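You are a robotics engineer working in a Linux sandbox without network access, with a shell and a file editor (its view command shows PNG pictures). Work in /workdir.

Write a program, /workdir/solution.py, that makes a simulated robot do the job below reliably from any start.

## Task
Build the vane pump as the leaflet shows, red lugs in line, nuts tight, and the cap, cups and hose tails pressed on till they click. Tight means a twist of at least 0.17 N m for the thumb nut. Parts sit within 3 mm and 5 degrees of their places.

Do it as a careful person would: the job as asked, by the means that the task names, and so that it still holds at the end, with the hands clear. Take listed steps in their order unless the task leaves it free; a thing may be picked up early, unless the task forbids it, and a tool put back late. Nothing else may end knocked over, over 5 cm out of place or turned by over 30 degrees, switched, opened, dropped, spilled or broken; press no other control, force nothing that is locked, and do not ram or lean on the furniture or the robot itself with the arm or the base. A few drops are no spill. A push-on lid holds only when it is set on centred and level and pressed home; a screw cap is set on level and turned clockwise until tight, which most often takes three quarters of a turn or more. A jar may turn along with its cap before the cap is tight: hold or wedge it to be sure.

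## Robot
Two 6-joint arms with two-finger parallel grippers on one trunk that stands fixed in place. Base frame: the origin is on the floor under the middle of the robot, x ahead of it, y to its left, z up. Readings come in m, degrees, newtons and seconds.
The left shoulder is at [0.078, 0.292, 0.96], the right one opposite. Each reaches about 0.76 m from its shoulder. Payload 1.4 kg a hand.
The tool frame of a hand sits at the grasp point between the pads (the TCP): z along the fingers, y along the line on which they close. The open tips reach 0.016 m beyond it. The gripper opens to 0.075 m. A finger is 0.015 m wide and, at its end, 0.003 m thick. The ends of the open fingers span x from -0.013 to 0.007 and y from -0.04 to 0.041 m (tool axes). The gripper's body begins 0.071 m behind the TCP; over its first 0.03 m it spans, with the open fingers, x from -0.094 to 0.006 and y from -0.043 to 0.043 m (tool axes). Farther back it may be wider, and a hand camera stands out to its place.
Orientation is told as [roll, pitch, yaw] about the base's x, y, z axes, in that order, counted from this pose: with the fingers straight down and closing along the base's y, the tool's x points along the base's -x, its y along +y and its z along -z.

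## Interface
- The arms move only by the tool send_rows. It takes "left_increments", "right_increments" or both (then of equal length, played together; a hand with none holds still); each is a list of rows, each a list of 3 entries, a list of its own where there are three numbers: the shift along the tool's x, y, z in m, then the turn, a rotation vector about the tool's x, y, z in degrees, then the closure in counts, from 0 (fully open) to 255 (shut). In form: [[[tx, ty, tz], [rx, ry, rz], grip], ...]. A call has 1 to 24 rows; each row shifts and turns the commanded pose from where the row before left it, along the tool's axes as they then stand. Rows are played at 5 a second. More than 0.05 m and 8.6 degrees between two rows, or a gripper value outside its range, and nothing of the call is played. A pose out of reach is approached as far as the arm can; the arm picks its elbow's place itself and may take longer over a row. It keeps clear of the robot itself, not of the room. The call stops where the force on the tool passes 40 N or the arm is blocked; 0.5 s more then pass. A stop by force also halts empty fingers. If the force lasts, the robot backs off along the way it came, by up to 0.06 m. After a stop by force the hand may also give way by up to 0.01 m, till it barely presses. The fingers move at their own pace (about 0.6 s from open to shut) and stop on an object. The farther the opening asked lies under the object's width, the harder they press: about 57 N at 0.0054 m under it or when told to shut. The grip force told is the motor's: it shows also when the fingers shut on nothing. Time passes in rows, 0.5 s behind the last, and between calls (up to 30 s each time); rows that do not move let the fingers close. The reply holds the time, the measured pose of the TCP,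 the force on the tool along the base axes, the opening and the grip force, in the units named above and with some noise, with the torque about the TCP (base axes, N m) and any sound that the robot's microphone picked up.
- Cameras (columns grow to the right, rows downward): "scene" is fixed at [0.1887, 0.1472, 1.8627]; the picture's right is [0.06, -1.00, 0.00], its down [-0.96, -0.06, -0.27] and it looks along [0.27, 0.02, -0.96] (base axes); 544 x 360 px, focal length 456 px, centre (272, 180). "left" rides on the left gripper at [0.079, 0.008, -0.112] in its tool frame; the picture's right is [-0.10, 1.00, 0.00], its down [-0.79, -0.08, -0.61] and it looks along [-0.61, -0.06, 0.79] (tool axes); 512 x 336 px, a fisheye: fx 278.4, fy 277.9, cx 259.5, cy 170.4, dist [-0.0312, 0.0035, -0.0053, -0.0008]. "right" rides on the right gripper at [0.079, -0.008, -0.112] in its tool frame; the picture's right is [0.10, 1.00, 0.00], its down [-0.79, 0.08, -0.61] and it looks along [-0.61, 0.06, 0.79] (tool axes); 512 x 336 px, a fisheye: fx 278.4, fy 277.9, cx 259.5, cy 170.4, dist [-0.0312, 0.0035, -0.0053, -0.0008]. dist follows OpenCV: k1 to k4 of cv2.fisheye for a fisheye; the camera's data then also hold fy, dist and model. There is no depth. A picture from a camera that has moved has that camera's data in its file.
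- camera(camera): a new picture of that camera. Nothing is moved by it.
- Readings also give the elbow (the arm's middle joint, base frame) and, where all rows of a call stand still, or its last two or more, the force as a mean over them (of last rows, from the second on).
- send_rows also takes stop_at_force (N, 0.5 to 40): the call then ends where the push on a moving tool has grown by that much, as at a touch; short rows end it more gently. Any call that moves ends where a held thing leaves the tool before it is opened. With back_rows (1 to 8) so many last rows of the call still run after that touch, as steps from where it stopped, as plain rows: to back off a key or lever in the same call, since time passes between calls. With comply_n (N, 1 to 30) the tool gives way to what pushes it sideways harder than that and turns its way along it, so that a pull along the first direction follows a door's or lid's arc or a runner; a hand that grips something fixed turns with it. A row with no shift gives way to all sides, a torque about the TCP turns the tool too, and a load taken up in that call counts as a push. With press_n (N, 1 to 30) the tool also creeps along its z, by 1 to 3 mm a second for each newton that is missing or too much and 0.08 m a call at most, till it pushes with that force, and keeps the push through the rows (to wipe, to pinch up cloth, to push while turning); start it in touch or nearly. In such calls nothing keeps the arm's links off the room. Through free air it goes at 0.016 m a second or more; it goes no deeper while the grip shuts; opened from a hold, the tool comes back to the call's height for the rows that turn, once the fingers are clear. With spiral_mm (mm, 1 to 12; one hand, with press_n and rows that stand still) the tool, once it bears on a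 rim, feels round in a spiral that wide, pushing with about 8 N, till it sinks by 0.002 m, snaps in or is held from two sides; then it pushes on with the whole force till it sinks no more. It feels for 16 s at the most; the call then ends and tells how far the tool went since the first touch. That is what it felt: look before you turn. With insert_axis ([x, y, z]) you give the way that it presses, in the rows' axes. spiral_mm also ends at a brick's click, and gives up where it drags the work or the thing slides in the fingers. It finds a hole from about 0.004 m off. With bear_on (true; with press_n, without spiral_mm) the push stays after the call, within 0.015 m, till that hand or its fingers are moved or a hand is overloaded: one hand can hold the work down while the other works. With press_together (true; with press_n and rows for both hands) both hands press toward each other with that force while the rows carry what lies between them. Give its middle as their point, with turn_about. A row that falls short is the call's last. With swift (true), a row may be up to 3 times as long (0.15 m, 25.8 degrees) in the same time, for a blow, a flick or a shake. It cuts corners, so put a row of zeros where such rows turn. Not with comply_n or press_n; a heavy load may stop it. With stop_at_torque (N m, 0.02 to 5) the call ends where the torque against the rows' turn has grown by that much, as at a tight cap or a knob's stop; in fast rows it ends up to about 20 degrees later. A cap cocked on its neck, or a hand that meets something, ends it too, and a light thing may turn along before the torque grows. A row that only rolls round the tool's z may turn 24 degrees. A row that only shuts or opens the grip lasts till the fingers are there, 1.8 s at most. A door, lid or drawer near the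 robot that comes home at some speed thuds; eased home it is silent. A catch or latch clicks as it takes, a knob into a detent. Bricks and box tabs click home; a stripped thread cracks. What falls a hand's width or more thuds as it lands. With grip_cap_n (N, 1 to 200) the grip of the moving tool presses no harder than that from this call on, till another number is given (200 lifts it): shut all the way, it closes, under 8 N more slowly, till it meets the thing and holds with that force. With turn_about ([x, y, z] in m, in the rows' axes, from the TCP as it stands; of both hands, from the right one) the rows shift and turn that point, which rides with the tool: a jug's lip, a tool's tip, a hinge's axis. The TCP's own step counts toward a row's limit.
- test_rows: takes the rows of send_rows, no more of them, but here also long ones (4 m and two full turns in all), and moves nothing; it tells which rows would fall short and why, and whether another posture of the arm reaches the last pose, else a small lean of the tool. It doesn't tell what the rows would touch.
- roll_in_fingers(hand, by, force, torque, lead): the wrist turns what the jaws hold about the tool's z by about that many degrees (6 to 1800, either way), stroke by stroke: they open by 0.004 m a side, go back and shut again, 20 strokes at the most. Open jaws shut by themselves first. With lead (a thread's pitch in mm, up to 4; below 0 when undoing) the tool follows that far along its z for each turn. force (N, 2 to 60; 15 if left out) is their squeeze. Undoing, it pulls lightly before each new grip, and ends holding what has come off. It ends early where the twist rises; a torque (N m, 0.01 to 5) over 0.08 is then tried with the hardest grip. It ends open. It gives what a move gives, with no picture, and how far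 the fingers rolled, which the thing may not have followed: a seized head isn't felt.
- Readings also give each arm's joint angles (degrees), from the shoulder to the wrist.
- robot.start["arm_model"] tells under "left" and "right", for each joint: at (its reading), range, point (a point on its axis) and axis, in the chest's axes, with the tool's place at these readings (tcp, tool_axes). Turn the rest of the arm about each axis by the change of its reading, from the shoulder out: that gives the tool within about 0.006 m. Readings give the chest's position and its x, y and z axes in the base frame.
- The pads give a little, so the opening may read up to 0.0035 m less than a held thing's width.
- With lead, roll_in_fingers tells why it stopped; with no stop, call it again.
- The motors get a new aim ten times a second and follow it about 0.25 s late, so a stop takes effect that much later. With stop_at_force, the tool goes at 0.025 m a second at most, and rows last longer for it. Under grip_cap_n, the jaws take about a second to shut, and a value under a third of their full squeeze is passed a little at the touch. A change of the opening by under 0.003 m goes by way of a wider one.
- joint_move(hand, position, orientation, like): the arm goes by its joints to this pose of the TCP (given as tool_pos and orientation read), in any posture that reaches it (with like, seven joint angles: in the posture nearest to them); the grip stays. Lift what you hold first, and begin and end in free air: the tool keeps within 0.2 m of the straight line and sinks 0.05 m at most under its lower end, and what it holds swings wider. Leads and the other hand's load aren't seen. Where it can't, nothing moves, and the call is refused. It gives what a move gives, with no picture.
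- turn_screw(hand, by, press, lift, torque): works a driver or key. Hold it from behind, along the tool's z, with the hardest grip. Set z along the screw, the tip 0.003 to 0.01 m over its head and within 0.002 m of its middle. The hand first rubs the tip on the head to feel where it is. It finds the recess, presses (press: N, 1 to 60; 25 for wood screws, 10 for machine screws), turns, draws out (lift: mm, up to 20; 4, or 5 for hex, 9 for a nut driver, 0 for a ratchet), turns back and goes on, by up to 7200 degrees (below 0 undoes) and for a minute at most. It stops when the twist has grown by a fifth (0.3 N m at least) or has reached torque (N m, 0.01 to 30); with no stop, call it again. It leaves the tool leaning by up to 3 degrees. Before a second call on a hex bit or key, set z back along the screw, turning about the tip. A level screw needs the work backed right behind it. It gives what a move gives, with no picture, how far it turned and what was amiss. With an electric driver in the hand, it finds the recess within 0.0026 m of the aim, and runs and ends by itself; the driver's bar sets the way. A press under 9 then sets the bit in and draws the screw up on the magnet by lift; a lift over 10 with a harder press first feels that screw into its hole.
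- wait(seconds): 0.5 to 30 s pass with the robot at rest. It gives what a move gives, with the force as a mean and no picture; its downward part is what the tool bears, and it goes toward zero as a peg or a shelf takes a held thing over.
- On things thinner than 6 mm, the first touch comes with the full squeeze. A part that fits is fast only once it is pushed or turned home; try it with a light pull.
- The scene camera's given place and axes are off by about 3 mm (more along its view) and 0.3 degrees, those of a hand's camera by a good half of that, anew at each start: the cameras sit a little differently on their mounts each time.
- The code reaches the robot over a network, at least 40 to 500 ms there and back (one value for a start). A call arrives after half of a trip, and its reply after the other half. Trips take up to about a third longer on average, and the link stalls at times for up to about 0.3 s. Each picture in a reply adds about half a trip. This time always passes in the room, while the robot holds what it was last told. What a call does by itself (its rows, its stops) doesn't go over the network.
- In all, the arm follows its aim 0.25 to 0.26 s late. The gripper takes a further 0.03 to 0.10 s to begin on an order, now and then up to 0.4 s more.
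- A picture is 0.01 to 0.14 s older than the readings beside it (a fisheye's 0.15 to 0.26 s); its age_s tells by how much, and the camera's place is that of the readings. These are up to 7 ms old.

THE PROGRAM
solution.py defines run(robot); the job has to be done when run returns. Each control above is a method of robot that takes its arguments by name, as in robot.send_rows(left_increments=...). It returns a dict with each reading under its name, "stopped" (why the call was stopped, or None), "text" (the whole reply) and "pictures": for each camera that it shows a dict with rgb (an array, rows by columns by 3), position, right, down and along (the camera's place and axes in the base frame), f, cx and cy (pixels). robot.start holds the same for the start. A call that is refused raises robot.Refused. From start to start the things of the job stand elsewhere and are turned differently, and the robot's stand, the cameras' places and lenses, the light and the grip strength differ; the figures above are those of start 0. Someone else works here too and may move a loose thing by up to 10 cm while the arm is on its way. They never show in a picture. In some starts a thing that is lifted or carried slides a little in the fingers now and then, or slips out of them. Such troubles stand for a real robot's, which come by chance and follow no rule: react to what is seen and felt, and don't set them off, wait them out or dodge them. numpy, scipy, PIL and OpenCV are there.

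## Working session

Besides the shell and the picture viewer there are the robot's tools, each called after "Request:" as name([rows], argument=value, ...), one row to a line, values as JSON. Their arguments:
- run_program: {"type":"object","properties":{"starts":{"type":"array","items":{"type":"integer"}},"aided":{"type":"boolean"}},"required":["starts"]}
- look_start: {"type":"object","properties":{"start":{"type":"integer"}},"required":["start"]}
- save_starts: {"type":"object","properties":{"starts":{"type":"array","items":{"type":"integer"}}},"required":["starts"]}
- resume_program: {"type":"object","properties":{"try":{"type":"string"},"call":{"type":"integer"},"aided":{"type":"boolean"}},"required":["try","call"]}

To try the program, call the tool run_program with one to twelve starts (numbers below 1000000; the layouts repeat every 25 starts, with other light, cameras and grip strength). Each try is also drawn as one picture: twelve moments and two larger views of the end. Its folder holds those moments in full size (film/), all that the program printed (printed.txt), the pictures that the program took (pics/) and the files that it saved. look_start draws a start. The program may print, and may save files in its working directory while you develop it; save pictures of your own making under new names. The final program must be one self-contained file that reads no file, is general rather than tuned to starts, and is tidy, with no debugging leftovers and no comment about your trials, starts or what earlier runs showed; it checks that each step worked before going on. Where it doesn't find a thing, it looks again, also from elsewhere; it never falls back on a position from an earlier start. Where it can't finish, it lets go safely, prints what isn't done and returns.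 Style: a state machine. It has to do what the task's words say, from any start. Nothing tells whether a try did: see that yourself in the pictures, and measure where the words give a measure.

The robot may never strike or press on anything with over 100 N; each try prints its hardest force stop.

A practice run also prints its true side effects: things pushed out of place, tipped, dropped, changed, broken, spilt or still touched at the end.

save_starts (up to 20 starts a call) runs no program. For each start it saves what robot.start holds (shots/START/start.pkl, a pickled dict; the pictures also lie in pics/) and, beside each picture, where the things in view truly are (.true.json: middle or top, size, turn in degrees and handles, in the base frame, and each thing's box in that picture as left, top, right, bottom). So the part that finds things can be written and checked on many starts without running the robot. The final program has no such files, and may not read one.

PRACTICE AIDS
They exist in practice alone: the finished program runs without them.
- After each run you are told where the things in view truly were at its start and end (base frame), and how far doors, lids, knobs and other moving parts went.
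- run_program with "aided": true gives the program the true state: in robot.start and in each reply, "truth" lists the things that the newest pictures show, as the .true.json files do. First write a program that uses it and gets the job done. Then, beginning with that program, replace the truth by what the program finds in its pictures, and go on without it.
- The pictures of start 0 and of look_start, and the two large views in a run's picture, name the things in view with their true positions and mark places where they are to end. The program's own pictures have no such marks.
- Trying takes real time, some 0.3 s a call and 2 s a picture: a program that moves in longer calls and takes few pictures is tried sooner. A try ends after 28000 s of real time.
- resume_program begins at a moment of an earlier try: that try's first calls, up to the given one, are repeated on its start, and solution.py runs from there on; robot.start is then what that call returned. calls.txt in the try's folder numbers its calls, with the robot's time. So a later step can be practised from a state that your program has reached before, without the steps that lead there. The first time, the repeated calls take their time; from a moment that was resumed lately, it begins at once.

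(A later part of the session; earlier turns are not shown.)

```bash
cd /workdir && cat src/70_job.py src/90_dbg.py
```

```text
# ---------------------------------------------------------------- the job

SURVEY = {"left": [(0.27, 0.12, 0, -6), (0.40, 0.12, -10, 0), (0.52, 0.16, -15, 12), (0.52, 0.40, 5, 12),
                   (0.40, 0.42, 0, 0), (0.27, 0.40, 0, -6)],
          "right": [(0.27, -0.10, 0, -6), (0.40, -0.10, 0, 0), (0.51, -0.13, 15, 12), (0.52, -0.33, 0, 12),
                    (0.40, -0.33, 0, 0), (0.27, -0.33, 0, -6)]}


def viewpoint(arm, point, aside, lean):
    """A pose from which the arm's camera shows a point, about so many degrees aside and leaning; or None."""
    facing, options = heading(point - arm_axis(arm.side)), []
    for share, slant, distance in itertools.product((1, 0.75, 0.5), (0, 10, 20, 30), (0.24, 0.27, 0.3, 0.34)):
        R = hand_axes(facing + aside * share, slant)
        T = pose(point - R @ carry(arm.mount, unit(np.array([0, -0.22, 1])) * distance), R)
        if joint_room(arm.joints_for(T)) > 2 and T[2, 3] > TABLE + 0.145 and T[0, 3] > 0.24 and (T @ arm.mount)[0, 3] > 0.2:
            options.append((abs(aside) * (1 - share) / 30 + abs(slant - lean) / 10 + distance * 20, T))
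    return min(options, key=lambda option: option[0], default=(0, None))[1]


State = enum.Enum("State", "SURVEY CHOOSE SEARCH APPROACH GRASP CARRY SET_DOWN INSERT SCREW PRESS RELEASE CHECK PUSH "
                           "RECOVER FINISH")


class Job:
    """The state machine: each state is a method that does its step, checks it and names the next state."""

    def __init__(self, robot):
        self.robot, self.arms = robot, [Arm(robot, side) for side in SIGN]
        self.arm, self.bench, self.load = self.arms[0], None, None
        self.tries = collections.Counter()

    def run(self):
        state = State.SURVEY
        while state:
            dbg("#", state.name, "t", max(arm.reply["time"] for arm in self.arms), "call", self.robot.n, dbg_cpu())
            try:
                state = getattr(self, state.name.lower())()
            except (Interrupted, self.robot.Refused) as trouble:
                print(f"{state.name} was interrupted: {trouble}")
                state = State.RECOVER if self.may("recover", 6) else State.FINISH if state != State.FINISH else None

    @property
    def seat(self):
        return SEATS[len(self.bench.fitted)]

    def may(self, what, times):
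        """Counts another try at something for the present part; whether that many are allowed."""
        self.tries[what] += 1
        return self.tries[what] <= times

    def use(self, arm):
        if arm is not self.arm:
            self.arm.park(self.bench and self.bench.relief())
            self.arm = arm
        return arm

    def sweep(self):
        """Pictures of the whole bench."""
        pictures = []
        for arm in sorted(self.arms, key=lambda arm: arm is not self.arm):
            for x, y, yaw, lean in SURVEY[arm.side]:
                self.use(arm).travel(pose([x, y, 0.925], hand_axes(yaw, lean)), rest=2, grip=255)
                pictures.append(arm.picture())
        return pictures

    def sight_pump(self, picture, blockers=()):
        """The pump's pose as this picture shows it, or as known where it shows too little."""
        calibration = self.bench.calibration
        fit = locate(picture, self.bench.pump_shape, calibration.pump, calibration.doubt(picture) * 4, blockers)
        dbg("   pump %.2f/%d" % (fit.support, fit.seen), twist_between(calibration.pump, fit.pose, picture.tool[:3, 3]))
        return fit.pose if fit.support > 0.45 and fit.seen > 40 else calibration.pump

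    # ------------------------------------------------------------ finding

    def survey(self):
        for arm in self.arms if self.may("mount", 1) else ():
            arm.find_mount(self.robot.start["pictures"][arm.side])
            arm.park()
        pictures = self.sweep()
        for arm in self.arms:
            learn_wood(arm, pictures)
        calibration = find_pump(self.arms, pictures)
        if calibration is None:
            return State.SURVEY if self.may("survey", 2) else State.FINISH
        for arm, (aside, lean) in itertools.product(self.arms[::-1], ((-65, 0), (0, 25), (65, 0))):
            if (view := viewpoint(arm, calibration.pump[:3, 3] + UP * 0.03, aside, lean)) is not None:
                self.use(arm).travel(view, rest=2)
                pictures.append(arm.picture())
                calibration.learn(pictures[-1], BASE)
        for picture in pictures:
            picture.arm.place(picture)
        self.bench = Bench(calibration, pictures)
        dbg("pump", calibration.values[-3:], len(self.bench.things), "things")
        return State.CHOOSE

    def search(self):
        if not self.may("search", 4):
            return State.FINISH
        self.bench.renew(self.sweep())
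        return State.CHOOSE

    def choose(self):
        if len(self.bench.fitted) == len(SEATS):
            return State.FINISH
        self.route = Route(self.arms, self.bench, self.seat)
        self.pick = self.route.start()
        if self.pick is None:
            return State.SEARCH
        dbg("##", len(self.bench.fitted), self.seat.kind.name, self.pick.arm.side, np.array(self.route.note), self.pick.arm.joints_for(self.pick.tool).round(), "at", self.pick.thing.middle * 1e3, "rest", self.pick.thing.rest)
        return State.APPROACH if self.may("fetch", 12) else State.FINISH

    # ------------------------------------------------------------ fetching

    def approach(self):
        pick, thing, arm = self.pick, self.pick.thing, self.use(self.pick.arm)
        arm.travel(shifted(pick.tool, UP * 0.04), self.bench.relief(), opening=pick.opening)
        picture, blockers = arm.picture(), near(self.bench.solids(thing), thing.middle)
        seen, fit = glimpse(picture, thing, 4, 5, blockers)
        dbg("   hover %.2f %.2f/%d" % (seen.score, fit.support, fit.seen), twist_between(thing.pose, seen.pose, thing.middle)[2:], "miss", arm.miss(shifted(pick.tool, UP * 0.04)))
        dbg_shot(picture, [seen.solid], "hover")
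        if seen.score < 0.25:
            return State.SEARCH
        change = twist_between(thing.pose, seen.pose, thing.middle)
        pick.follow(seen.pose)
        self.doubt = fit.doubt
        return State.CHOOSE if np.linalg.norm(change[3:]) > 7 or abs(change[2]) > 8 else State.GRASP

    def grasp(self):
        pick, thing, arm = self.pick, self.pick.thing, self.arm
        arm.settle(shifted(pick.tool, UP * 0.03), 3.0)
        arm.settle(pick.tool, 2.2, 2)
        picture = arm.picture()
        fit = Fit(picture, thing.kind.shape, thing.pose, self.doubt + spread([0.1] * 3, [0.5] * 3), thing.middle,
                  blockers=near(self.bench.solids(thing), thing.middle))
        dbg("   at %.2f/%d" % (fit.support, fit.seen), twist_between(thing.pose, fit.pose, thing.middle)[2:])
        dbg_shot(picture, [(thing.kind.shape, fit.pose)], "at")
        pick.follow(thing.settled(fit.pose).pose)
        if np.linalg.norm(arm.miss(pick.tool)) > 2.8:
            arm.settle(pick.tool, 2.2, 2)
        arm.ease()
        arm.open_to(0, grip_cap_n=thing.kind.squeeze)
        load = Load(arm, thing.kind, pick.tool, inverse(thing.pose) @ pick.tool, pick.width)
        dbg("   closed %.1f %.1f" % (arm.width, arm.squeeze), arm.miss(pick.tool))
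        if not load.firm:
            arm.open_to(pick.opening)
            arm.rise(40)
            return State.SEARCH if self.tries["fetch"] > 1 else State.CHOOSE
        self.load = load
        self.bench.things.remove(thing)
        self.route.relief = self.bench.relief()
        load.bear()
        arm.rise(35)
        picture = arm.picture()
        load.measure(picture, 1.0)
        dbg_shot(picture, [(load.kind.shape, load.pose)], "held")
        return State.CARRY if load.firm else State.RECOVER

    def carry(self):
        load, arm = self.load, self.arm
        self.goal = self.route.destination(arm, inverse(load.place), load.width, self.tries["insert"] % 4 < 3)
        if self.goal is None:
            return State.FINISH
        dbg("   goal lift %.1f" % self.goal.lift, self.goal.is_seat, np.array(self.route.note))
        height = self.seat.mouths[0] + 18 if self.goal.is_seat else 25
        arm.travel(load.tool_for(shifted(self.goal.pose, UP * height * MM)), self.route.relief, carry(load.place, load.kind.points))
        if not load.firm:
            return State.RECOVER
        return State.INSERT if self.goal.is_seat else State.SET_DOWN

    def set_down(self):
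        load, arm = self.load, self.arm
        load.measure(arm.picture(), 0.6)
        tool = load.tool_for(self.goal.pose)
        arm.move(shifted(tool, UP * 5 * MM), 6)
        arm.reach([arm.joints_for(shifted(tool, UP * z * MM)) for z in (3, 1.5, 0, 0)], 1, pushes=downward([0, 0, 1, 2.0]))
        thing = Thing(load.kind, self.goal.pose)
        thing = thing.settled(shifted(load.pose, UP * (self.goal.pose - load.pose)[2, 3]))
        dbg("   down", arm.miss(tool))
        load.let_go(4)
        self.load, self.tries["insert"] = None, 0
        self.bench.things.append(thing)
        arm.rise(40, rest=0)
        return State.CHOOSE

    # ------------------------------------------------------------ fitting

    def insert(self):
        load, arm, seat = self.load, self.arm, self.seat
        picture, before = arm.picture(), load.place
        load.measure(picture, 0.6)
        pump = self.sight_pump(picture, [(load.kind.shape, load.pose)])
        dbg_shot(picture, [(load.kind.shape, load.pose), (self.bench.pump_shape, pump)], "over")
        if math.dist(before[:3, 3], load.place[:3, 3]) > 3 * MM and self.may("replan", 2):
            return State.CARRY
        goal = pump @ inverse(self.bench.pump) @ self.goal.pose
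        way = self.way = Insertion.easiest(load, seat, pump, goal, self.route.relief, self.tries["insert"])
        self.tries["insert"] += 1
        arm.clicked = False
        if self.work_in(way):
            return {"thread": State.SCREW, "click": State.PRESS, None: State.RELEASE}[seat.hold]
        way.withdraw()
        return State.CARRY if self.may("entry", 7) else State.RECOVER

    def work_in(self, way):
        """Whether the held part could be brought as far down as the fingers can follow."""
        seat, lift = self.seat, self.goal.lift
        for mouth, below in zip(seat.mouths, [mouth + 6 for mouth in seat.mouths[1:]] + [lift]):
            for aside in ((0, 0), (-2, 0), (0, 2.5), (0, -2.5)):
                inside = way.enter(mouth, aside)
                if seat.hold == "thread":
                    inside = math.hypot(*way.now[:2]) < 7 and self.start_thread(way)
                elif not inside and len(seat.pivots) > 1:
                    inside = way.sink(mouth - 8, 0, 2)
                if inside:
                    break
            else:
                return False
            if seat.hold != "thread" and not way.sink(below, min(6.0 if lift > 5 or seat.hold else 3.0, (mouth - below) / 2)):
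                return False
        return True

    def start_thread(self, way):
        x, y, z = way.now[:3]
        way.follow([(x, y, z, 0, -yaw) for yaw in range(6, 61, 6)], 3)
        dbg("   started", way.now - [0, 0, self.seat.mouths[0], 0, 0, 0])
        return way.holds()

    def screw(self):
        arm, way = self.arm, self.way
        if self.load:
            self.load.let_go(4)
            self.load = None
        spanner = Spanner(arm, self.route.relief, way.goal[:3, 3])
        dbg("   spanner %.1f lean %d %d..%d" % (spanner.cost, spanner.lean, spanner.first, spanner.last))
        arm.move(spanner.tool(np.clip(spanner.yaw, spanner.last, spanner.first), spanner.height), 15, rest=0)
        self.fast = spanner.tighten()
        arm.rise(45)
        return State.CHECK

    def press(self):
        self.fast = self.way.press()
        self.way.unload()
        return State.RELEASE

    def release(self):
        dbg("   release h %.1f" % self.way.height)
        self.load.let_go(2.5)
        self.load = None
        self.arm.rise(45)
        return State.CHECK

    def check(self):
        seat, picture = self.seat, self.arm.picture()
        pump = self.sight_pump(picture, [(seat.kind.shape, self.bench.pump @ seat.place)])
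        blockers = [(self.bench.pump_shape, shifted(pump, -3 * MM * UP))]
        height, score = height_seen(picture, seat, pump, blockers)
        dbg_shot(picture, [(seat.kind.shape, shifted(pump @ seat.place, UP * height * MM))], "check")
        dbg("   check h %.1f score %.2f" % (height, score), "fast", seat.hold and self.fast, dbg_truth(self))
        self.bench.fit(seat)
        self.tries.clear()
        return State.CHOOSE

    # ------------------------------------------------------------ troubles and the end

    def recover(self):
        arm = self.arm
        arm.rise(25)
        if self.load and self.load.firm:
            return State.CARRY
        self.load, arm.weight = None, 0.0
        arm.rise(40)
        return State.SEARCH if self.bench else State.SURVEY

    def finish(self):
        if self.load:
            self.load.let_go(4)
        for arm in self.arms:
            arm.park(self.bench and self.bench.relief())
        left = SEATS[len(self.bench.fitted) if self.bench else 0:]
        print("Not done: " + ", ".join(seat.kind.name for seat in left) if left else "The pump is built.")


def run(robot):
    Job(robot).run()


import sys, time, pickle, traceback
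np.set_printoptions(linewidth=250, suppress=True, precision=1)
cv2.setNumThreads(1)
SHOTS = []
def dbg_cpu(): return "cpu %.0f" % time.process_time()
def dbg_shot(p, items, tag):
    im = cv2.resize(p.rgb, None, fx=2, fy=2, interpolation=cv2.INTER_CUBIC)
    for sh, T in items:
        for u in p.project(carry(T, visible_edges(p, sh, T)[0])): cv2.circle(im, (int((u[0]+.5)*32), int((u[1]+.5)*32)), 9, (0, 255, 0), -1, cv2.LINE_AA, 4)
    cv2.putText(im, '%d %s' % (len(SHOTS), tag), (280, 30), 0, 0.8, (255, 255, 0), 2); cv2.imwrite('s%03d.jpg' % len(SHOTS), im[..., ::-1])
    d = {k: v for k, v in p.__dict__.items() if k not in ('arm', 'tones', 'rgb', 'free')}; d['free'] = np.packbits(p.free); d['png'] = cv2.imencode('.png', p.rgb)[1]
    pickle.dump(dict(pic=d, tag=tag, poses=[T for _, T in items], side=p.arm.side, width=p.arm.width, truth=JOB[0].robot.truth, fitted=len(JOB[0].bench.fitted) if JOB[0].bench else -1, pump=JOB[0].bench and JOB[0].bench.pump), open('s%03d.pkl' % len(SHOTS), 'wb'))
    print('     shot', len(SHOTS), tag); SHOTS.append(tag)
def dbg_truth(job):
    kind = job.seat.kind; P = job.bench.pump @ job.seat.place; c = carry(P, kind.middle); L = [t for t in job.robot.truth if t['name'] == kind.name]
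    if not L: return ''
    t = min(L, key=lambda t: math.dist(t['centre'], c))
    return 'TRUTH %s foot %.0f tilt %s yaw %s' % ((np.array(t['centre']) - c) / MM, (t['foot_top_z'][0] - TABLE) / MM, t['tilt'], t['yaw'])
class Tap:
    def __init__(s, robot): s.r = robot; s.start = robot.start; s.Refused = robot.Refused; s.truth = []; s.n = 0; s.f = open('trace.txt', 'w', buffering=1)
    def __getattr__(s, n):
        def f(**k):
            x = getattr(s.r, n)(**k); s.n += 1
            s.f.write('%d %s %s\n%s\n' % (s.n, n, {a: (len(b) if 'incr' in a else b) for a, b in k.items()}, '' if n == 'camera' else x['text']))
            for l in x['text'].splitlines():
                if l.startswith('heard'): print('   >>', l)
            if x.get('truth'): s.truth = x['truth']
            return x
        return f
JOB = []
def run(robot):
    out = sys.stdout; sys.stdout = open('log.txt', 'w', buffering=1); t = time.time()
    try:
        JOB.append(Job(Tap(robot))); JOB[0].run()
    except Exception:
        traceback.print_exc(file=sys.stdout); print(traceback.format_exc().splitlines()[-1], file=out)
    print('real %.0f' % (time.time() - t)); sys.stdout = out; print('fitted', JOB[0].bench and len(JOB[0].bench.fitted))
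```

```bash
cd /workdir && ls runs | tail -20; tail -3 runs/041_start3/log.txt; grep -c . runs/041_start3/log.txt; sed -n 1,150p runs/041_start3/log.txt | cut -c1-220
```

```text
028_start21
029_start21
030_start21
031_start21
032_start21
033_start21
034_start21
035_start21
036_start21
037_start21
038_start21
039_start21
040_start21
041_start13
041_start21
041_start3
041_start8
042_start3
043_start3
044_start3
# FINISH t 1695.7 call 880 cpu 72
The pump is built.
real 2145
771
# SURVEY t 0.0 call 0 cpu 1
pump [451.3 -54.3  -0. ] 20 things
# CHOOSE t 69.5 call 41 cpu 35
## 0 dowel pin right [0.4 0.  0.3 0. ] [-18.  40. 100.  31.  90.  -5.] at [ 431.7 -422.9  754.1] rest 0
# APPROACH t 69.5 call 41 cpu 35
   hover 0.59 0.65/61 [ 0.  -0.4  0.  -0.5] miss [ 1.2 -1.6 -0.9]
     shot 0 hover
# GRASP t 106.2 call 44 cpu 35
     settle [ 0.4  0.2 -0.7]
     settle [-0.3 -1.4  0.3]
   at 0.61/61 [-0.   0.1 -0.4 -0.2]
     shot 1 at
   closed 6.6 41.4 [ 0.1 -0.5  0.8]
   held ['0.90/13', '0.89/13', '0.28/23', '0.24/28'] [-0.1 -1.3  0.  -0.6  0.1 -0.3]
     shot 2 held
# CARRY t 114.0 call 51 cpu 35
   goal lift 0.0 True [0.6 0.6]
# INSERT t 119.2 call 52 cpu 35
   held ['0.68/13', '0.50/19', '0.47/19', '0.37/23'] [-0.   0.1  0.   0.   0.   0. ]
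   pump 0.77/605 [ 0.1 -0.   0.  -0.1 -0.5  0.5]
     shot 3 over
   way ['0.6@0', '1.0@45', '1.0@-45'] [34. 62. 41. 68. 91.  3.]
   try (0, 0) [-3.   0.6 -1.8] [ 0.7 -0.2 -6.5] [ -0.3  -1.  -12.8  -0.1   0.1  -0. ]
# RELEASE t 125.0 call 56 cpu 36
   release h 0.5
# CHECK t 129.2 call 59 cpu 36
   pump 0.78/562 [ 0.   0.1  0.1 -0.3  0.   0.1]
   heights -0.8:0.62 2.1:0.44 5.3:0.22 7.3:0.15 9.9:0.16 11.6:0.18
     shot 4 check
   check h -0.8 score 0.62 fast None TRUTH [-1.1 -0.7  0.6] foot 40 tilt 0 yaw -106.0
# CHOOSE t 129.2 call 60 cpu 36
## 1 dowel pin right [0.8 0.2 0.6 0. ] [ 40.  33. 112.  19. 102.  37.] at [363.  -63.4 753.4] rest 0
# APPROACH t 129.2 call 60 cpu 36
   hover 0.50 0.53/61 [ 0.  -0.   0.6 -0.6] miss [ 0.4 -0.4 -1.3]
     shot 5 hover
# GRASP t 133.9 call 62 cpu 36
     settle [ 0.5 -0.1  0.2]
     settle [0.6 0.4 0.9]
   at 0.77/55 [-0.  -0.6  0.1  1.1]
     shot 6 at
   closed 6.6 43.5 [2.  0.5 0.4]
   held ['0.72/22', '0.52/29', '0.58/31', '0.56/32'] [-0.2  1.1  0.1  0.1  0.2 -0.2]
     shot 7 held
# CARRY t 142.1 call 69 cpu 36
   goal lift 0.0 True [0.6 0.6]
# INSERT t 145.6 call 70 cpu 37
   held ['0.29/19', '0.18/28', '0.13/31', '0.18/37'] [-0.2 -0.8  0.1 -0.5  0.2 -0.3]
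   pump 0.81/687 [ 0.   0.2 -0.  -0.5 -0.3  0.1]
     shot 8 over
   way ['0.5@45', '0.8@90', '1.1@135'] [27. 38. 87. 34. 89. -4.]
   try (0, 0) [-2.8  0.2 -0.3] [ 2.3  0.7 -4.1] [  0.3  -1.1 -10.   -0.    0.3  -0.5]
   sink [-0.7 -1.4 -0.3  0.4 -0.  -0.3] h 0.6 [ 2.1 -0.3  3.9]
# RELEASE t 153.8 call 75 cpu 37
   release h 0.6
# CHECK t 158.0 call 78 cpu 37
   pump 0.81/658 [-0.   0.1  0.  -0.4  0.3  0.7]
   heights -1.0:0.51 1.8:0.35 5.2:0.26 8.0:0.26 9.7:0.28 11.4:0.32
     shot 9 check
   check h -1.0 score 0.51 fast None TRUTH [-1.1 -0.8  0.6] foot 40 tilt 0 yaw 78.0
# CHOOSE t 158.0 call 79 cpu 37
## 2 slotted rotor right [1.9 0.9 1.  0. ] [23. 58. 68. 24. 86. -9.] at [571.  -72.  754.6] rest 0
# APPROACH t 158.0 call 79 cpu 37
   hover 0.64 0.80/209 [-0.2 -1.1 -0.1 -0.7] miss [ 1.5 -0.5  4.6]
     shot 10 hover
# GRASP t 162.1 call 82 cpu 38
     settle [0.  0.9 1.7]
     settle [ 0.6 -1.2 -0.3]
   at 0.77/236 [-0.1 -0.   0.3  0. ]
     shot 11 at
   closed 57.7 51.0 [ 0.5 -1.  -0.1]
   held ['0.79/187', '0.79/187', '0.11/195', '0.09/195'] [ 0.  -0.4  0.1 -0.3  0.2  0.1]
     shot 12 held
# CARRY t 170.7 call 89 cpu 38
   goal lift 0.0 True [1. 1.]
# INSERT t 173.8 call 90 cpu 38
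   held ['0.82/187', '0.81/187', '0.12/190', '0.12/200'] [ 0.1  0.1 -0.   0.1  0.  -0.1]
   pump 0.80/385 [ 0.3 -0.1  0.  -0.2  0.4  1.1]
     shot 13 over
   way ['0.6@0', '0.8@-45', '1.0@-90'] [ 29.  29.  91.  36.  75. -29.]
   try (0, 0) [ 4.7  0.1 -0.7] [-1.1  1.1 -7.6] [ 2.5  0.2 -9.8 -0.7  0.1  0.1]
   sink [ 2.6  1.2 26.7 -0.3  0.2  0.2] h 27.8 [-0.5 -0.9 -3.7]
   sink [ 1.8  1.4  8.   0.2  0.4 -0.1] h 9.1 [-0.8 -0.2 -4.4]
   sink [ 1.8  0.3 -1.2 -0.1  0.6 -0.1] h -0.1 [-6.2 -2.7  0.8]
# RELEASE t 186.5 call 97 cpu 38
   release h -0.1
# CHECK t 191.4 call 100 cpu 38
   pump 0.81/407 [ 0.1  0.1 -0.  -0.3 -0.2  0.5]
   heights -0.1:0.55 0.0:0.56 4.9:0.10 7.3:0.08 10.4:0.10 11.0:0.09 14.6:0.07 17.5:0.06 19.8:0.05 23.2:0.06 24.3:0.05 27.6:0.05 29.5:0.04 32.0:0.02 35.4:0.02 38.4:0.03 40.0:0.03 43.2:0.02 44.6:0.02 47.4:0.02 50.4:0.01 52
     shot 14 check
   check h 0.0 score 0.56 fast None TRUTH [-0.8 -0.7  0.8] foot 52 tilt 0 yaw -90.0
# CHOOSE t 191.4 call 101 cpu 39
## 3 cylinder ring left [1.9 0.2 1.7 0. ] [ 14.  43.  94.  25.  79. -36.] at [464.6 158.8 754.4] rest 0
# APPROACH t 191.4 call 101 cpu 39
   hover 0.77 0.88/326 [-0.1 -0.2 -3.1  0.2] miss [-1.2 -0.3 -0.2]
     shot 15 hover
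# GRASP t 199.9 call 105 cpu 39
     settle [ 1.4 -0.1  1.5]
     settle [1.2 0.4 1.1]
   at 0.86/288 [ 0.  -0.  -0.3  0.6]
     shot 16 at
   closed 17.9 50.8 [0.1 1.9 0.6]
   held ['0.91/272', '0.91/272', '0.43/276', '0.13/280'] [-0.1 -0.4 -1.   0.4  0.5 -0.2]
     shot 17 held
# CARRY t 207.8 call 112 cpu 39
   goal lift 15.4 True [1.6 1.6]
# INSERT t 211.6 call 113 cpu 39
   held ['0.88/272', '0.88/272', '0.13/276', '0.14/280'] [-0.   0.  -0.   0.1  0.1 -0.1]
   pump 0.72/352 [-0.3 -0.2 -0.1 -0.1  0.5 -0.8]
     shot 18 over
   way ['0.3@-21', '1.0@99', '2.0@-141'] [39. 50. 54. 55. 94.  9.]
   try (0, 0) [ 0.5 -1.4 -0.6] [-3.5  1.4 -4.4] [ -0.9   0.8 -11.7  -0.4   0.1  -0. ]
   sink [-0.1 -0.5 11.  -0.6  0.6 -0.2] h 12.1 [-4.5  2.8 -3.9]
# RELEASE t 219.7 call 118 cpu 40
   release h 12.1
# CHECK t 223.9 call 121 cpu 40
   pump 0.70/518 [-0.  -0.1 -0.  -0.2  0.4  0.4]
   heights -0.3:0.75 -0.3:0.76 -0.2:0.76 8.2:0.09 9.0:0.09 12.8:0.06 13.7:0.05 18.2:0.04 19.6:0.04 22.4:0.03 25.2:0.04 28.8:0.06 29.6:0.06 31.0:0.05 34.8:0.03 38.2:0.03 40.4:0.03 42.2:0.03 44.9:0.03 47.2:0.03 50.1:0.04
     shot 19 check
   check h -0.2 score 0.76 fast None TRUTH [-3.3  0.3  0.8] foot 52 tilt 0 yaw -90.0
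# CHOOSE t 223.9 call 122 cpu 40
## 4 carbon vane left [5.1 0.9 4.2 0. ] [ 17.   5. 156. -12.  91.   1.] at [320.2 226.4 762.4] rest 0
# APPROACH t 223.9 call 122 cpu 41
   hover 0.71 0.77/58 [-1.3  1.3  0.4  0.7] miss [-0.   0.8 -1.1]
     shot 20 hover
# GRASP t 229.9 call 124 cpu 41
     settle [-0.2  0.8 -0.9]
     settle [-0.4 -0.5  0.1]
   at 0.82/56 [-0.2 -0.6 -0.3  0.9]
     shot 21 at
   closed 4.3 31.6 [ 1.9 -0.8 -0. ]
   held ['0.95/32', '0.59/40', '0.65/42', '0.53/53'] [ 0.3 -0.4 -0.2 -1.1  0.1 -0.4]
     shot 22 held
# CARRY t 238.2 call 131 cpu 41
   goal lift 16.1 True [4.3 4.3]
# INSERT t 243.6 call 132 cpu 41
   held ['0.74/32', '0.57/38', '0.50/40', '0.43/44'] [ 0.1 -0.1 -0.1 -0.   0.   0.1]
   pump 0.67/708 [-0.1 -0.2 -0.2 -0.2  0.7 -1. ]
     shot 23 over
   way ['2.9@-10', '3.9@100'] [ 45.  51.  56.  49. 112.  42.]
   try (0, 0) [-2.1  0.6  0.9] [ 2.7  0.2 -5. ] [  2.    2.8 -11.4  -0.9   0.    0.9]
   sink [ 2.1  0.8 15.5  0.1  0.2 -0.2] h 15.1 [-3.4  5.8  4. ]
# RELEASE t 251.6 call 137 cpu 41
   release h 15.1
# CHECK t 255.8 call 140 cpu 41
   pump 0.68/753 [-0.2 -0.3 -0.1  0.6  1.8 -0.1]
   heights 0.0:0.00 2.5:0.00 5.2:0.28 7.8:0.33 9.5:0.08 12.3:0.16 14.8:0.26 18.5:0.40 19.4:0.36 22.0:0.31 25.2:0.31 28.0:0.19 31.0:0.22 31.5:0.21
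     shot 24 check
   check h 18.5 score 0.40 fast None TRUTH [ 1.4 -0.7  1.3] foot 52 tilt 0 yaw -1.0
# CHOOSE t 255.8 call 141 cpu 42
## 5 carbon vane left [4.8 0.6 4.1 0. ] [ 24.  10. 146.   3.  94.   8.] at [310.3 196.1 762.3] rest 0
```

```bash
cd /workdir && sed -n '/^## 8 /,$p' runs/041_start3/log.txt | grep -v "shot\|settle\|heights\|^# " | cut -c1-200 | awk '/stroke/{n++; if(n%12>1) next} {print}' | head -230
```

```text
## 8 end plate left [0.9 0.1 0.8 0. ] [ -6.  38. 105.  16.  85. -19.] at [488.1 339.6 749.3] rest 0
   hover 0.71 0.80/323 [ 0.1  1.8 -3.1  0.5] miss [2.6 0.2 5.3]
   at 0.73/298 [-0.1  0.2 -0.9  0.6]
   closed 37.4 51.5 [-0.3  0.1  1.9]
   held ['0.72/259', '0.72/259', '0.33/268', '0.25/286'] [-0.  -0.3 -0.3 -0.4 -0.1 -0.1]
   goal lift 0.0 True [0.8 0.8]
   held ['0.73/259', '0.73/259', '0.32/268', '0.26/286'] [ 0.1  0.1  0.1  0.   0.  -0.1]
   pump 0.71/405 [-0.2 -0.3 -0.1 -0.3  1.5 -0.7]
   way ['0.1@0', '0.5@-45', '0.5@45'] [44. 52. 48. 59. 96. 14.]
   try (0, 0) [2.9 1.6 0.5] [-2.3  0.7 -2.8] [ 0.2  1.  -8.8 -0.5 -0.1 -0. ]
   sink [ 0.1  0.7  0.2  0.1  0.1 -0.1] h 0.0 [ 2.2 -1.1  0. ]
   release h 0.0
   pump 0.67/372 [-0.   0.1 -0.2 -0.6 -0.2 -0.2]
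   check h -0.2 score 0.66 fast None TRUTH [-4.3 -0.7  0.9] foot 82 tilt 0 yaw -90.0
## 9 thumb nut right [0.3 0.  0.2 0. ] [-16.  22. 128.  10.  90.  -3.] at [ 378.9 -393.4  768.1] rest 0
   hover 0.80 0.87/95 [-0.   3.4  2.1 -3.1] miss [-0.4 -0.6  0.4]
   at 0.80/96 [-0.  -0.2  0.2  2. ]
   closed 20.7 33.2 [ 0.3 -1.4 -2.7]
   held ['0.82/63', '0.78/63', '0.21/65', '0.23/69'] [-0.  -0.6  0.   0.4  0.3 -0.5]
   goal lift 3.7 True [0.4 0.4]
   held ['0.77/63', '0.71/64', '0.11/67', '0.09/71'] [ 0.1  0.7 -0.  -0.  -0.1 -0.2]
   pump 0.72/352 [ 0.  -0.1 -0.2 -1.6  0.  -0.4]
   way ['0.2@0', '0.5@-45', '0.6@45'] [ 29.  46.  62.  53.  85. -16.]
   try (0, 0) [ 4.5 -1.  -1.7] [-4.1  0.4 -3.9] [-2.2  0.3 -4.9  0.5 -0.1  0. ]
   started [ -2.3   0.9  -4.7   0.  -59.5   0.1]
   pull [-0.8 -0.1  1.2] [-4.3 -4.5 -5.4]
   spanner 1.2 lean 20 100..-40
   stroke 100..-40 [ 0.  -1.  -0.4] [ 1.4 -0.9 -0.1] [ 0.8  0.5 -0.8] lag 0.2 tq 0.05 (0.03) [-4.3 -2.3  0.3] w 20.7 29 turned 0
   stroke 100..-40 [ 6.3 -3.8  2.9] [ 2.8 -4.4  2.1] [-0.5  1.2  1.4] lag 0.5 tq 0.04 (0.01) [-5.7 -3.1  1.2] w 21.1 29 turned 1540
   stroke 100..-40 [ 6.5 -3.9  2.7] [ 2.7 -4.5  1.8] [-0.   0.7  1.7] lag 0.2 tq 0.02 (0.01) [-3.2 -1.5 -0.3] w 21.1 28 turned 1680
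   !! ['time: 663.9', "right joints allow a turn about the tool's z of: [50.0, -190.0]", 'stopped in row 19 (right hand): the held thing left the tool; the commanded pose is now the measured one']
   !! ['time: 674.8', "right joints allow a turn about the tool's z of: [110.0, -130.0]", 'stopped in row 12 (right hand): the held thing left the tool; the commanded pose is now the measured one']
   pump 0.80/390 [ 0.  -0.5  0.  -1.9  1.   0.2]
   check h 0.3 score 0.59 fast True TRUTH [-0.8 -0.7  0.8] foot 90 tilt 0 yaw 178.0
## 10 thumb nut right [0.3 0.  0.3 0. ] [12. 42. 97. 31. 90. -4.] at [ 451.6 -214.7  750.8] rest 0
   hover 0.70 0.77/99 [ 0.   1.1  1.  -2.5] miss [-5.3 -2.9  2.4]
   at 0.82/105 [-0.   0.3  0.9  1.3]
   closed 20.7 33.6 [ 0.2 -0.9 -1.4]
   held ['0.80/57', '0.76/58', '0.13/59', '0.18/62'] [-0.1  0.6  0.   0.1  0.3 -0. ]
   goal lift 1.0 True [0.4 0.4]
   held ['0.75/56', '0.71/58', '0.25/64', '0.25/63'] [ 0.   0.3 -0.  -0.1  0.1  0. ]
   pump 0.68/451 [ 0.1  0.1 -0.4 -0.2 -0.3  0. ]
   way ['0.3@0', '0.6@-45', '0.7@45'] [ 38.  47.  59.  68.  81. -53.]
   try (0, 0) [11.8 -0.4 -7.8] [ 6.3 -0.5 -8.8] [ 6.3 -0.5 -8.8  6.  -0.  -0.2]
   started [ 10.4  -1.5 -11.3  -1.1 -59.6   0.1]
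   pull [-2.7 -1.9 12.1] [ 0.9  0.6 -1. ]
   try (-2, 0) [12.7 -1.6 -8.2] [ 6.5 -1.2 -9.1] [  7.5  -2.4 -11.6  -1.8   0.2  -0.1]
   try (0, 2.5) [ 9.9  2.5 -7.2] [ 5.   1.8 -9. ] [ 5.   1.8 -9.   6.   0.3  0.1]
   started [  9.6   1.6 -11.5  -1.  -59.9   0.2]
   pull [-2.2 -1.8 11.8] [ 1.3  0.  -1.6]
   try (0, -2.5) [11.8 -3.9 -8.5] [ 6.3 -3.9 -9. ] [ 6.3 -3.9 -9.   5.7  0.2 -0.4]
   goal lift 1.0 True [0.4 0.4]
   held ['0.78/56', '0.73/57', '0.17/63', '0.20/64'] [ 0.   0.3 -0.   0.   0.1  0. ]
   pump 0.69/456 [ 0.   0.  -0.6  0.6 -1.5 -0. ]
   way ['0.3@0', '0.6@-45', '0.7@45'] [ 38.  47.  60.  67.  81. -53.]
   try (0, 0) [ 6.5  1.3 -2.4] [-8.1  2.6 -3.3] [  1.    5.5 -11.9  -0.6   0.3   1.1]
   started [  1.6   7.5 -11.7  -0.1 -59.2   0.1]
   pull [-3.5 -3.5 13. ] [ 1.9  1.3 -0.4]
   try (-2, 0) [10.9  3.6 -9.2] [-6.4  4.7 -9. ] [  1.5   5.9 -11.5  -0.7   0.2   0.9]
   started [  1.4   8.  -11.6   0.2 -59.5   0.3]
   pull [-3.2 -2.7 11.6] [ 1.6  2.1 -0.4]
   try (0, 2.5) [ 8.5  6.9 -9.8] [-9.3  6.1 -9.3] [  1.6   7.6 -11.7  -0.6   0.2   0.9]
   try (0, -2.5) [ 5.7 -2.1 -2.6] [-1.1 -2.1 -5. ] [ 0.9 -2.7 -6.6  0.   0.3  0.2]
   started [ -1.2  -2.7  -6.5   0.1 -59.5  -0.2]
   pull [-0.1 -0.1  0.9] [-3.6 -2.3 -6. ]
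   spanner 1.2 lean 15 90..-50
   stroke 90..-50 [-1.5  0.2 -1.6] [-0.4  1.4 -1.2] [-0.9  1.5 -1.3] lag 0.4 tq 0.06 (0.04) [-3.5 -3.9  0.8] w 20.7 28 turned 280
   stroke 90..-50 [-0.6  2.  -1.4] [ 0.1  1.7 -1.2] [-0.7  1.4 -1.4] lag 0.4 tq 0.07 (0.06) [-1.6 -2.5  1.3] w 20.7 29 turned 420
   stroke 90..-50 [-3.2  7.8 -0.2] [-0.9  8.5 -0.3] [ 2.  -1.7 -0.5] lag -0.3 tq 0.05 (0.05) [-1.4 -4.   0. ] w 20.7 29 turned 1960
   !! ['time: 1000.8', "right joints allow a turn about the tool's z of: [80.0, -150.0]", 'stopped in row 13 (right hand): the held thing left the tool; the commanded pose is now the measured one']
   stroke 90..-50 [-3.7  8.7 -0.5] [-1.6  9.3 -0.8] [17.9  2.2 -0. ] lag 53.6 tq 0.00 (-0.02) [ 1.1  1.6 -0.5] w 0.0 18 turned 2100
   !! ['time: 1010.3', "right joints allow a turn about the tool's z of: [90.0, -150.0]", 'stopped in row 13 (right hand): the held thing left the tool; the commanded pose is now the measured one']
   !! ['time: 1019.9', "right joints allow a turn about the tool's z of: [80.0, -150.0]", 'stopped in row 13 (right hand): the held thing left the tool; the commanded pose is now the measured one']
   !! ['time: 1029.9', "right joints allow a turn about the tool's z of: [70.0, -160.0]", 'stopped in row 14 (right hand): the held thing left the tool; the commanded pose is now the measured one']
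   pump 0.70/1033 [-0.  -0.4  0.  -1.2  1.1  0. ]
   check h -0.2 score 0.56 fast True TRUTH [-0.6 -0.7  0.8] foot 90 tilt 0 yaw 0.0
## 11 thumb nut right [0.3 0.  0.2 0. ] [ 27.  22. 134.   5.  89.  -4.] at [ 341.7 -156.   751.6] rest 0
   hover 0.80 0.86/106 [ 0.   3.8  2.6 -2.6] miss [-4.6 -0.2  3.3]
   at 0.85/113 [-0.  -0.9 -0.   1.9]
   closed 20.7 34.7 [-3.3  1.5 -0.3]
   held ['0.83/62', '0.81/62', '0.11/67', '0.10/72'] [-0.1  0.7  0.   0.5  0.4 -0.1]
   goal lift 0.0 True [0.3 0.3]
   held ['0.81/62', '0.77/63', '0.21/68', '0.20/77'] [-0.1  0.   0.   0.1  0.1 -0. ]
   pump 0.64/718 [ 0.1 -0.2  0.1 -1.3  0.9  0.2]
   way ['0.3@0', '0.5@-45', '0.8@45'] [ 28.  29.  91.  44.  79. -31.]
   try (0, 0) [10.8 -0.6 -7. ] [ 5.9 -0.9 -8.8] [ 5.9 -0.9 -8.8  5.4  0.3  0.1]
   started [  9.5  -4.8 -11.   -1.1 -59.6   0.4]
   pull [-10.3  -3.1  14.7] [ 0.9  0.  -1.3]
   try (-2, 0) [13.8 -1.4 -8.7] [ 5.7 -1.8 -6.9] [  7.4  -2.4 -11.   -2.    0.3  -0.1]
   try (0, 2.5) [ 5.9 -0.7 -2.1] [-3.   0.7 -3.3] [-1.8  0.5 -5.1  0.1  0.2 -0.2]
   started [ -2.4   0.4  -5.3   0.1 -59.7  -0. ]
   pull [-0.4  0.3  1.2] [-2.5 -2.7 -7.3]
   spanner 1.1 lean 10 100..-40
   stroke 100..-40 [-2.4  2.6 -0.7] [ 0.   3.5 -0.4] [ 2.6 -1.9 -1.1] lag 0.1 tq 0.03 (0.03) [ 2.2 -0.7  0.3] w 20.7 29 turned 700
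   stroke 100..-40 [-2.1  2.4 -1.1] [-0.1  3.4 -0.7] [ 2.7 -1.7 -1.2] lag -0.1 tq 0.09 (0.09) [-1.  -3.5 -0.2] w 20.7 30 turned 840
   !! ['time: 1304.9', "right joints allow a turn about the tool's z of: [120.0, -110.0]", 'stopped in row 12 (right hand): the held thing left the tool; the commanded pose is now the measured one']
   stroke 45..15 [-0.3  2.2 -1.6] [ 1.1  0.8 -1.6] [ 1.9 -0.8 -1.7] lag 2.2 tq 0.28 (0.28) [ 1.  -1.3 -0.9] w 20.7 40 turned 2380
   pump 0.72/1076 [-0.1 -0.4  0.  -1.3  1.4  0.3]
   check h -0.3 score 0.51 fast True TRUTH [-0.6 -0.8  0.8] foot 90 tilt 0 yaw 22.0
## 12 ball bearing right [1.7 0.  1.7 0. ] [ 54.  37. 111.  13.  88.  -7.] at [293.4  24.9 743.5] rest 0
   hover 0.46 0.76/203 [0.  0.2 1.1 0.4] miss [-2.5  3.3  3.9]
   at 0.68/205 [ 0.   0.4 -0.8  1.3]
   closed 28.5 33.6 [-1.8  5.4  1.6]
   held ['0.66/152', '0.51/154', '0.24/178', '0.22/184'] [ 0.2 -2.4 -0.  -0.4  0.2 -0.3]
   goal lift 9.2 True [1.5 1.5]
   held ['0.72/152', '0.72/153', '0.31/176', '0.31/183'] [ 0.   0.4 -0.  -0.1  0.1  0.3]
   pump 0.62/840 [-0.1 -0.2 -0.1 -0.6  0.3 -0.4]
   way ['0.7@0', '1.1@45', '1.1@-45'] [32. 37. 77. 48. 90.  1.]
   try (0, 0) [ 4.9 -0.8  0.4] [-0.8 -0.4 -4. ] [ 0.2 -0.5 -4.4 -0.2  0.  -0. ]
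   release h 9.2
   pump 0.62/805 [ 0.1 -0.2  0.1 -1.3  1.2  0.3]
   check h 4.0 score 0.52 fast None TRUTH [-0.8 -0.7  4.8] foot 97 tilt 0 yaw -3.0
## 13 bearing cap right [0.2 0.1 0.1 0. ] [ 31.  14. 140.  17.  87. -16.] at [ 272.  -178.6  755.7] rest 0
   hover 0.51 0.56/216 [-0.   2.3  0.3 -0.2] miss [-1.3  1.6  2.4]
   at 0.55/173 [-0.   1.   0.8 -0.2]
   closed 22.6 34.2 [-1.3  1.8  2.4]
   held ['0.75/141', '0.73/141', '0.52/145', '0.24/166'] [-0.2 -2.8  0.   0.2  0.2 -1.2]
   goal lift 0.0 True [0.3 0.3]
   held ['0.73/141', '0.67/142', '0.50/143', '0.25/165'] [ 0.1  0.5 -0.   0.1 -0.  -0.2]
   pump 0.68/902 [-0.1 -0.2  0.  -0.7  1.4 -0.2]
   way ['0.0@0', '0.4@45', '0.4@-45'] [32. 49. 51. 73. 92. 15.]
   try (0, 0) [ 4.1 -0.5 -1.7] [ -1.3   0.3 -10.7] [  0.4   0.  -11.5  -0.3   0.1   0.1]
   sink [ 0.2 -1.  -0.8  0.3  0.3  0.1] h 0.7 [-3.9 -2.4  3.2]
   press 8 [ 0.3 -1.  -1.4 -0.1  0.4  0.3] h 0.1 [2.7 1.3 9. ] False
   >> heard: snap
   press 12 [ 1.4 -0.6 -2.5 -0.4  0.   0.4] h -1.0 [ 3.8  2.  12.9] True
   release h 0.5
   pump 0.68/915 [-0.1 -0.1  0.1 -0.9  1.6 -0.4]
   check h -1.5 score 0.54 fast True 
## 14 felt filter left [0.7 0.1 0.6 0. ] [56. 44. 93. 21. 90. -3.] at [326.2 -75.2 752.1] rest 0
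   hover 0.76 0.86/119 [-0.   1.1 -0.2 -1.2] miss [-2.7 -2.   4.7]
   at 0.73/119 [ 0.  -0.6 -0.9  1. ]
   closed 20.7 30.8 [-1.   0.8  1. ]
   held ['0.82/66', '0.78/66', '0.20/72', '0.13/81'] [ 0.   1.2  0.  -1.3 -0.3  0.2]
   goal lift 0.0 True [0.6 0.6]
   held ['0.84/66', '0.83/66', '0.24/72', '0.17/79'] [ 0.1  0.4 -0.  -0.2 -0.   0.3]
   pump 0.61/1109 [ 0.1 -0.  -0.  -0.   0.4  0. ]
   way ['0.2@0', '0.5@-45', '0.6@45'] [35. 40. 81. 35. 93.  5.]
   try (0, 0) [ 8.   0.  -1.5] [ 6.7  0.  -1.3] [ 6.7  0.  -1.3  6.   0.1  0.1]
   try (-2, 0) [ 9.5 -0.3 -1.9] [ 7.9 -0.3 -1.5] [ 7.9 -0.3 -1.5  6.3  0.1 -0.1]
   try (0, 2.5) [ 6.6  4.5 -1.4] [ 5.4  2.8 -1.1] [ 5.4  2.8 -1.1  6.  -0.2  0. ]
   try (0, -2.5) [ 5.5 -1.3 -0.9] [ 4.2 -1.4 -0.8] [ 4.7 -0.7 -0.9 -1.1 -0.1  0.2]
   goal lift 0.0 True [0.7 0.7]
   held ['0.84/66', '0.81/66', '0.23/72', '0.18/79'] [-0.  -0.1  0.  -0.1  0.   0.2]
   pump 0.62/1114 [ 0.1 -0.  -0.2 -0.9 -1.1  0. ]
   way ['0.2@0', '0.5@-45', '0.6@45'] [35. 40. 82. 34. 93.  5.]
   try (0, 0) [ 5.3  2.  -0.9] [ 1.9  3.8 -0.8] [ 2.7  3.7 -1.1 -0.7  0.   0.1]
   try (-2, 0) [ 7.1  2.7 -1.3] [ 3.9  4.5 -1. ] [ 3.6  4.1 -1.3 -1.   0.1  0.3]
   try (0, 2.5) [ 4.6  4.7 -0.9] [ 1.8  6.2 -0.7] [ 2.7  6.  -1.3 -1.1  0.2 -0.1]
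   try (0, -2.5) [ 4.6 -0.7 -1.3] [-3.4  0.1 -3.6] [-1.6 -0.6 -9.  -0.2  0.  -0.3]
   sink [-0.4 -2.  -0.3 -0.5 -0.1 -0.4] h 1.2 [-2.4  2.2  3.6]
   release h 1.2
   pump 0.63/1021 [-0.1 -0.  -0.2 -0.4 -1.   0.7]
   check h 1.6 score 0.74 fast None TRUTH [-0.9 -0.7  2.5] foot 32 tilt 0 yaw -120.0
## 15 felt filter right [0.7 0.  0.6 0. ] [ 6. 56. 72. 33. 92.  4.] at [ 567.7 -252.3  752.1] rest 0
   hover 0.73 0.84/104 [ 0.  -0.4  0.2 -0.8] miss [-3.9  2.7 -0.9]
   at 0.74/96 [ 0.  -0.3 -1.4  0.5]
   closed 20.7 30.3 [0.4 3.2 0.3]
   held ['0.79/67', '0.21/76', '0.20/75', '0.13/82'] [-0.2  0.3  0.1 -1.8  0.3  0.3]
   goal lift 0.0 True [0.6 0.6]
   held ['0.81/67', '0.77/68', '0.24/75', '0.19/83'] [-0.   0.3  0.  -0.1 -0.   0. ]
   pump 0.63/1194 [-0.2 -0.1 -0.1 -0.9  1.1  1. ]
   way ['0.2@0', '0.5@45', '0.8@90'] [22. 33. 95. 32. 92.  5.]
   try (0, 0) [ 8.2 -2.  -1.9] [ 6.5 -1.3 -1.6] [ 6.5 -1.3 -1.6  6.1  0.1 -0.1]
   try (-2, 0) [10.2 -1.4 -2.6] [ 8.7 -1.4 -1.8] [ 8.7 -1.4 -1.8  6.1  0.1  0. ]
   try (0, 2.5) [ 6.8 -0.  -1.8] [ 5.4  0.1 -1.6] [ 5.4  0.1 -1.6  6.3  0.1 -0.1]
   try (0, -2.5) [ 6.7 -5.1 -1.9] [ 5.3 -3.9 -1.4] [ 5.3 -3.9 -1.4  6.9 -0.1 -0. ]
   goal lift 0.0 True [0.6 0.6]
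   held ['0.80/67', '0.75/67', '0.24/75', '0.18/80'] [ 0.   0.3 -0.   0.1 -0.  -0. ]
   pump 0.64/1208 [-0.1 -0.  -0.2 -0.5 -0.2  0.2]
   way ['0.2@0', '0.5@45', '0.8@90'] [22. 32. 97. 31. 92.  5.]
   try (0, 0) [ 4.9 -4.3 -1. ] [ 1.8 -6.  -0.6] [ 2.3 -5.6 -0.5 -0.6  0.2 -0.2]
   try (-2, 0) [ 5.6 -3.  -1.3] [ 3. -4. -1.] [ 3.1 -3.7 -0.9 -0.8 -0.1 -0. ]
   try (0, 2.5) [ 3.8 -1.1 -1.1] [-4.2 -1.9 -0.8] [-1.7 -1.1 -8.5 -0.1  0.1  0.2]
   sink [-2.2 -1.3  0.2 -0.3  0.2 -0. ] h 1.7 [ 2.8 -0.3  6.3]
   sink [-2.6 -0.9  0.5 -0.   0.3  0.4] h 2.0 [2.9 0.6 5.3]
   release h 2.0
   pump 0.65/1122 [-0.1 -0.1 -0.  -1.   1.7  0.9]
   check h 1.4 score 0.75 fast None TRUTH [-0.8 -0.7  2.5] foot 32 tilt 0 yaw 138.0
## 16 filter cup right [0.8 0.  0.7 0. ] [ 8. 45. 90. 25. 93.  6.] at [ 518.9 -238.9  756.1] rest 0
   hover 0.58 0.82/124 [-0.   0.3  1.3 -1.4] miss [-3.4  0.4 -1.7]
   at 0.65/163 [-0.  -0.4  0.5  1.9]
   closed 33.9 31.4 [-1.   1.4 -2.2]
   held ['0.90/91', '0.90/91', '0.69/93', '0.21/109'] [ 0.  -1.6 -0.   0.4  0.3 -0.9]
   goal lift 0.0 True [0.8 0.8]
   held ['0.83/91', '0.70/92', '0.35/87', '0.26/101'] [ 0.2 -0.1 -0.1 -0.1 -0.1  0.1]
   pump 0.58/400 [ 0.4 -0.   0.2 -0.9 -0.7 -0.1]
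   way ['0.1@0', '0.5@-45', '0.9@-90'] [ 40.  56.  49.  57.  83. -21.]
   try (0, 0) [ 4.4 -3.7 -2.1] [-5.4 -2.6 -7.7] [  0.9  -2.2 -11.6  -0.2   0.2   0.2]
   sink [ 1.8 -3.5  4.9 -0.2  0.2  0.2] h 6.4 [-3.4 -4.   2.2]
   >> heard: snap
   try (0, 0) [-0.4 -2.  -2.2] [-4.3 -1.8 -1.8] [-2.5 -1.2 -9.2  0.6  0.3  0.1]
   release h -1.2
   >> heard: pop
   pump 0.54/362 [ 0.   0.4 -0.2 -0.7  0.6  0. ]
   check h -2.0 score 0.11 fast True 
## 17 filter cup right [1.2 0.2 1.  0. ] [-18.  11. 146.  17.  97.  40.] at [ 273.  -360.2  757.4] rest 0
   hover 0.78 0.84/114 [ 0.   2.7 -0.8 -2.7] miss [-2.3  0.2  0.7]
   at 0.78/126 [-0.   0.4  0.5  1.9]
   closed 34.3 31.2 [-2.9  0.8 -0.6]
   held ['0.93/73', '0.91/73', '0.72/73', '0.29/75'] [-0.5 -1.2  0.   0.6  0.4 -0.4]
   goal lift 0.0 True [1. 1.]
   held ['0.93/73', '0.86/73', '0.31/74', '0.25/75'] [ 0.2  0.2 -0.   0.2 -0.   0. ]
   pump 0.58/599 [-0.2 -0.1  0.1 -0.3  1.4 -0. ]
   way ['0.4@0', '0.8@45', '1.2@90'] [20. 42. 76. 60. 98. 63.]
   try (0, 0) [ 4.   0.2 -2.6] [-5.4 -0.7 -6.7] [  2.4  -0.5 -11.9  -0.4   0.    0.1]
   sink [ 2.5 -1.4  4.1  0.2  0.1  0.6] h 5.6 [-2.7 -1.4  2.3]
   try (0, 0) [ 0.2 -0.8 -2.3] [-1.1 -0.4 -1.7] [-0.6 -1.1 -2.4  0.4  0.2  0.4]
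   try (-2, 0) [ 0.5 -0.8 -2.6] [-2.4  1.  -7.4] [-0.6  1.2 -8.8  0.2  0.1  0.7]
   >> heard: snap
   press 8 [-0.4  1.2 -4.6  0.  -0.1  0.4] h -3.1 [ 0.8 -1.   7.1] True
   release h -2.0
   pump 0.56/536 [-0.1 -0.2  0.1 -0.2  2.   0.5]
   check h -2.2 score 0.73 fast True 
## 18 blue hose tail right [0.8 0.  0.7 0. ] [-6. 56. 69. 46. 89. -7.] at [ 529.4 -351.2  761.4] rest 0
   hover 0.43 0.55/132 [-0.   0.4 -0.8 -1.3] miss [-2.4  1.5  0.2]
   at 0.59/139 [-0.   0.9 -0.2 -0.1]
   closed 18.3 34.1 [-0.3  3.1 -0.5]
   held ['0.51/92', '0.48/91', '0.28/91', '0.23/88'] [ 0.3  0.9 -0.1 -0.3  0.3 -0.3]
   goal lift 0.0 True [0.7 0.7]
   held ['0.51/92', '0.49/91', '0.24/96', '0.24/95'] [ 0.  -0.1 -0.   0.   0.  -0.1]
   pump 0.53/387 [-0.   0.5 -0.2  0.5 -0.2 -0.5]
   way ['0.9@-90', '1.1@-45', '2.0@-135'] [ 45.  55.  61.  55.  84. -32.]
   try (0, 0) [ 1.5  0.1 -1.6] [ 4.2 -0.1 -6.2] [  1.8  -0.1 -10.    0.2   0.2   0.2]
   >> heard: snap
   sink [ 2.8 -0.3 -0.2  0.3 -0.  -0.2] h 1.3 [-2.8 -2.   4.5]
   release h 2.2
   pump 0.50/437 [-0.1  1.  -0.4 -0.   1.6 -0.3]
   check h 1.1 score 0.45 fast True TRUTH [-0.9 -0.7  1.1] foot 6 tilt 0 yaw -79.0
## 19 red hose tail right [1.2 0.5 0.7 0. ] [  1.   3. 156.  11.  73. -59.] at [ 258.4 -279.9  761.2] rest 0
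```

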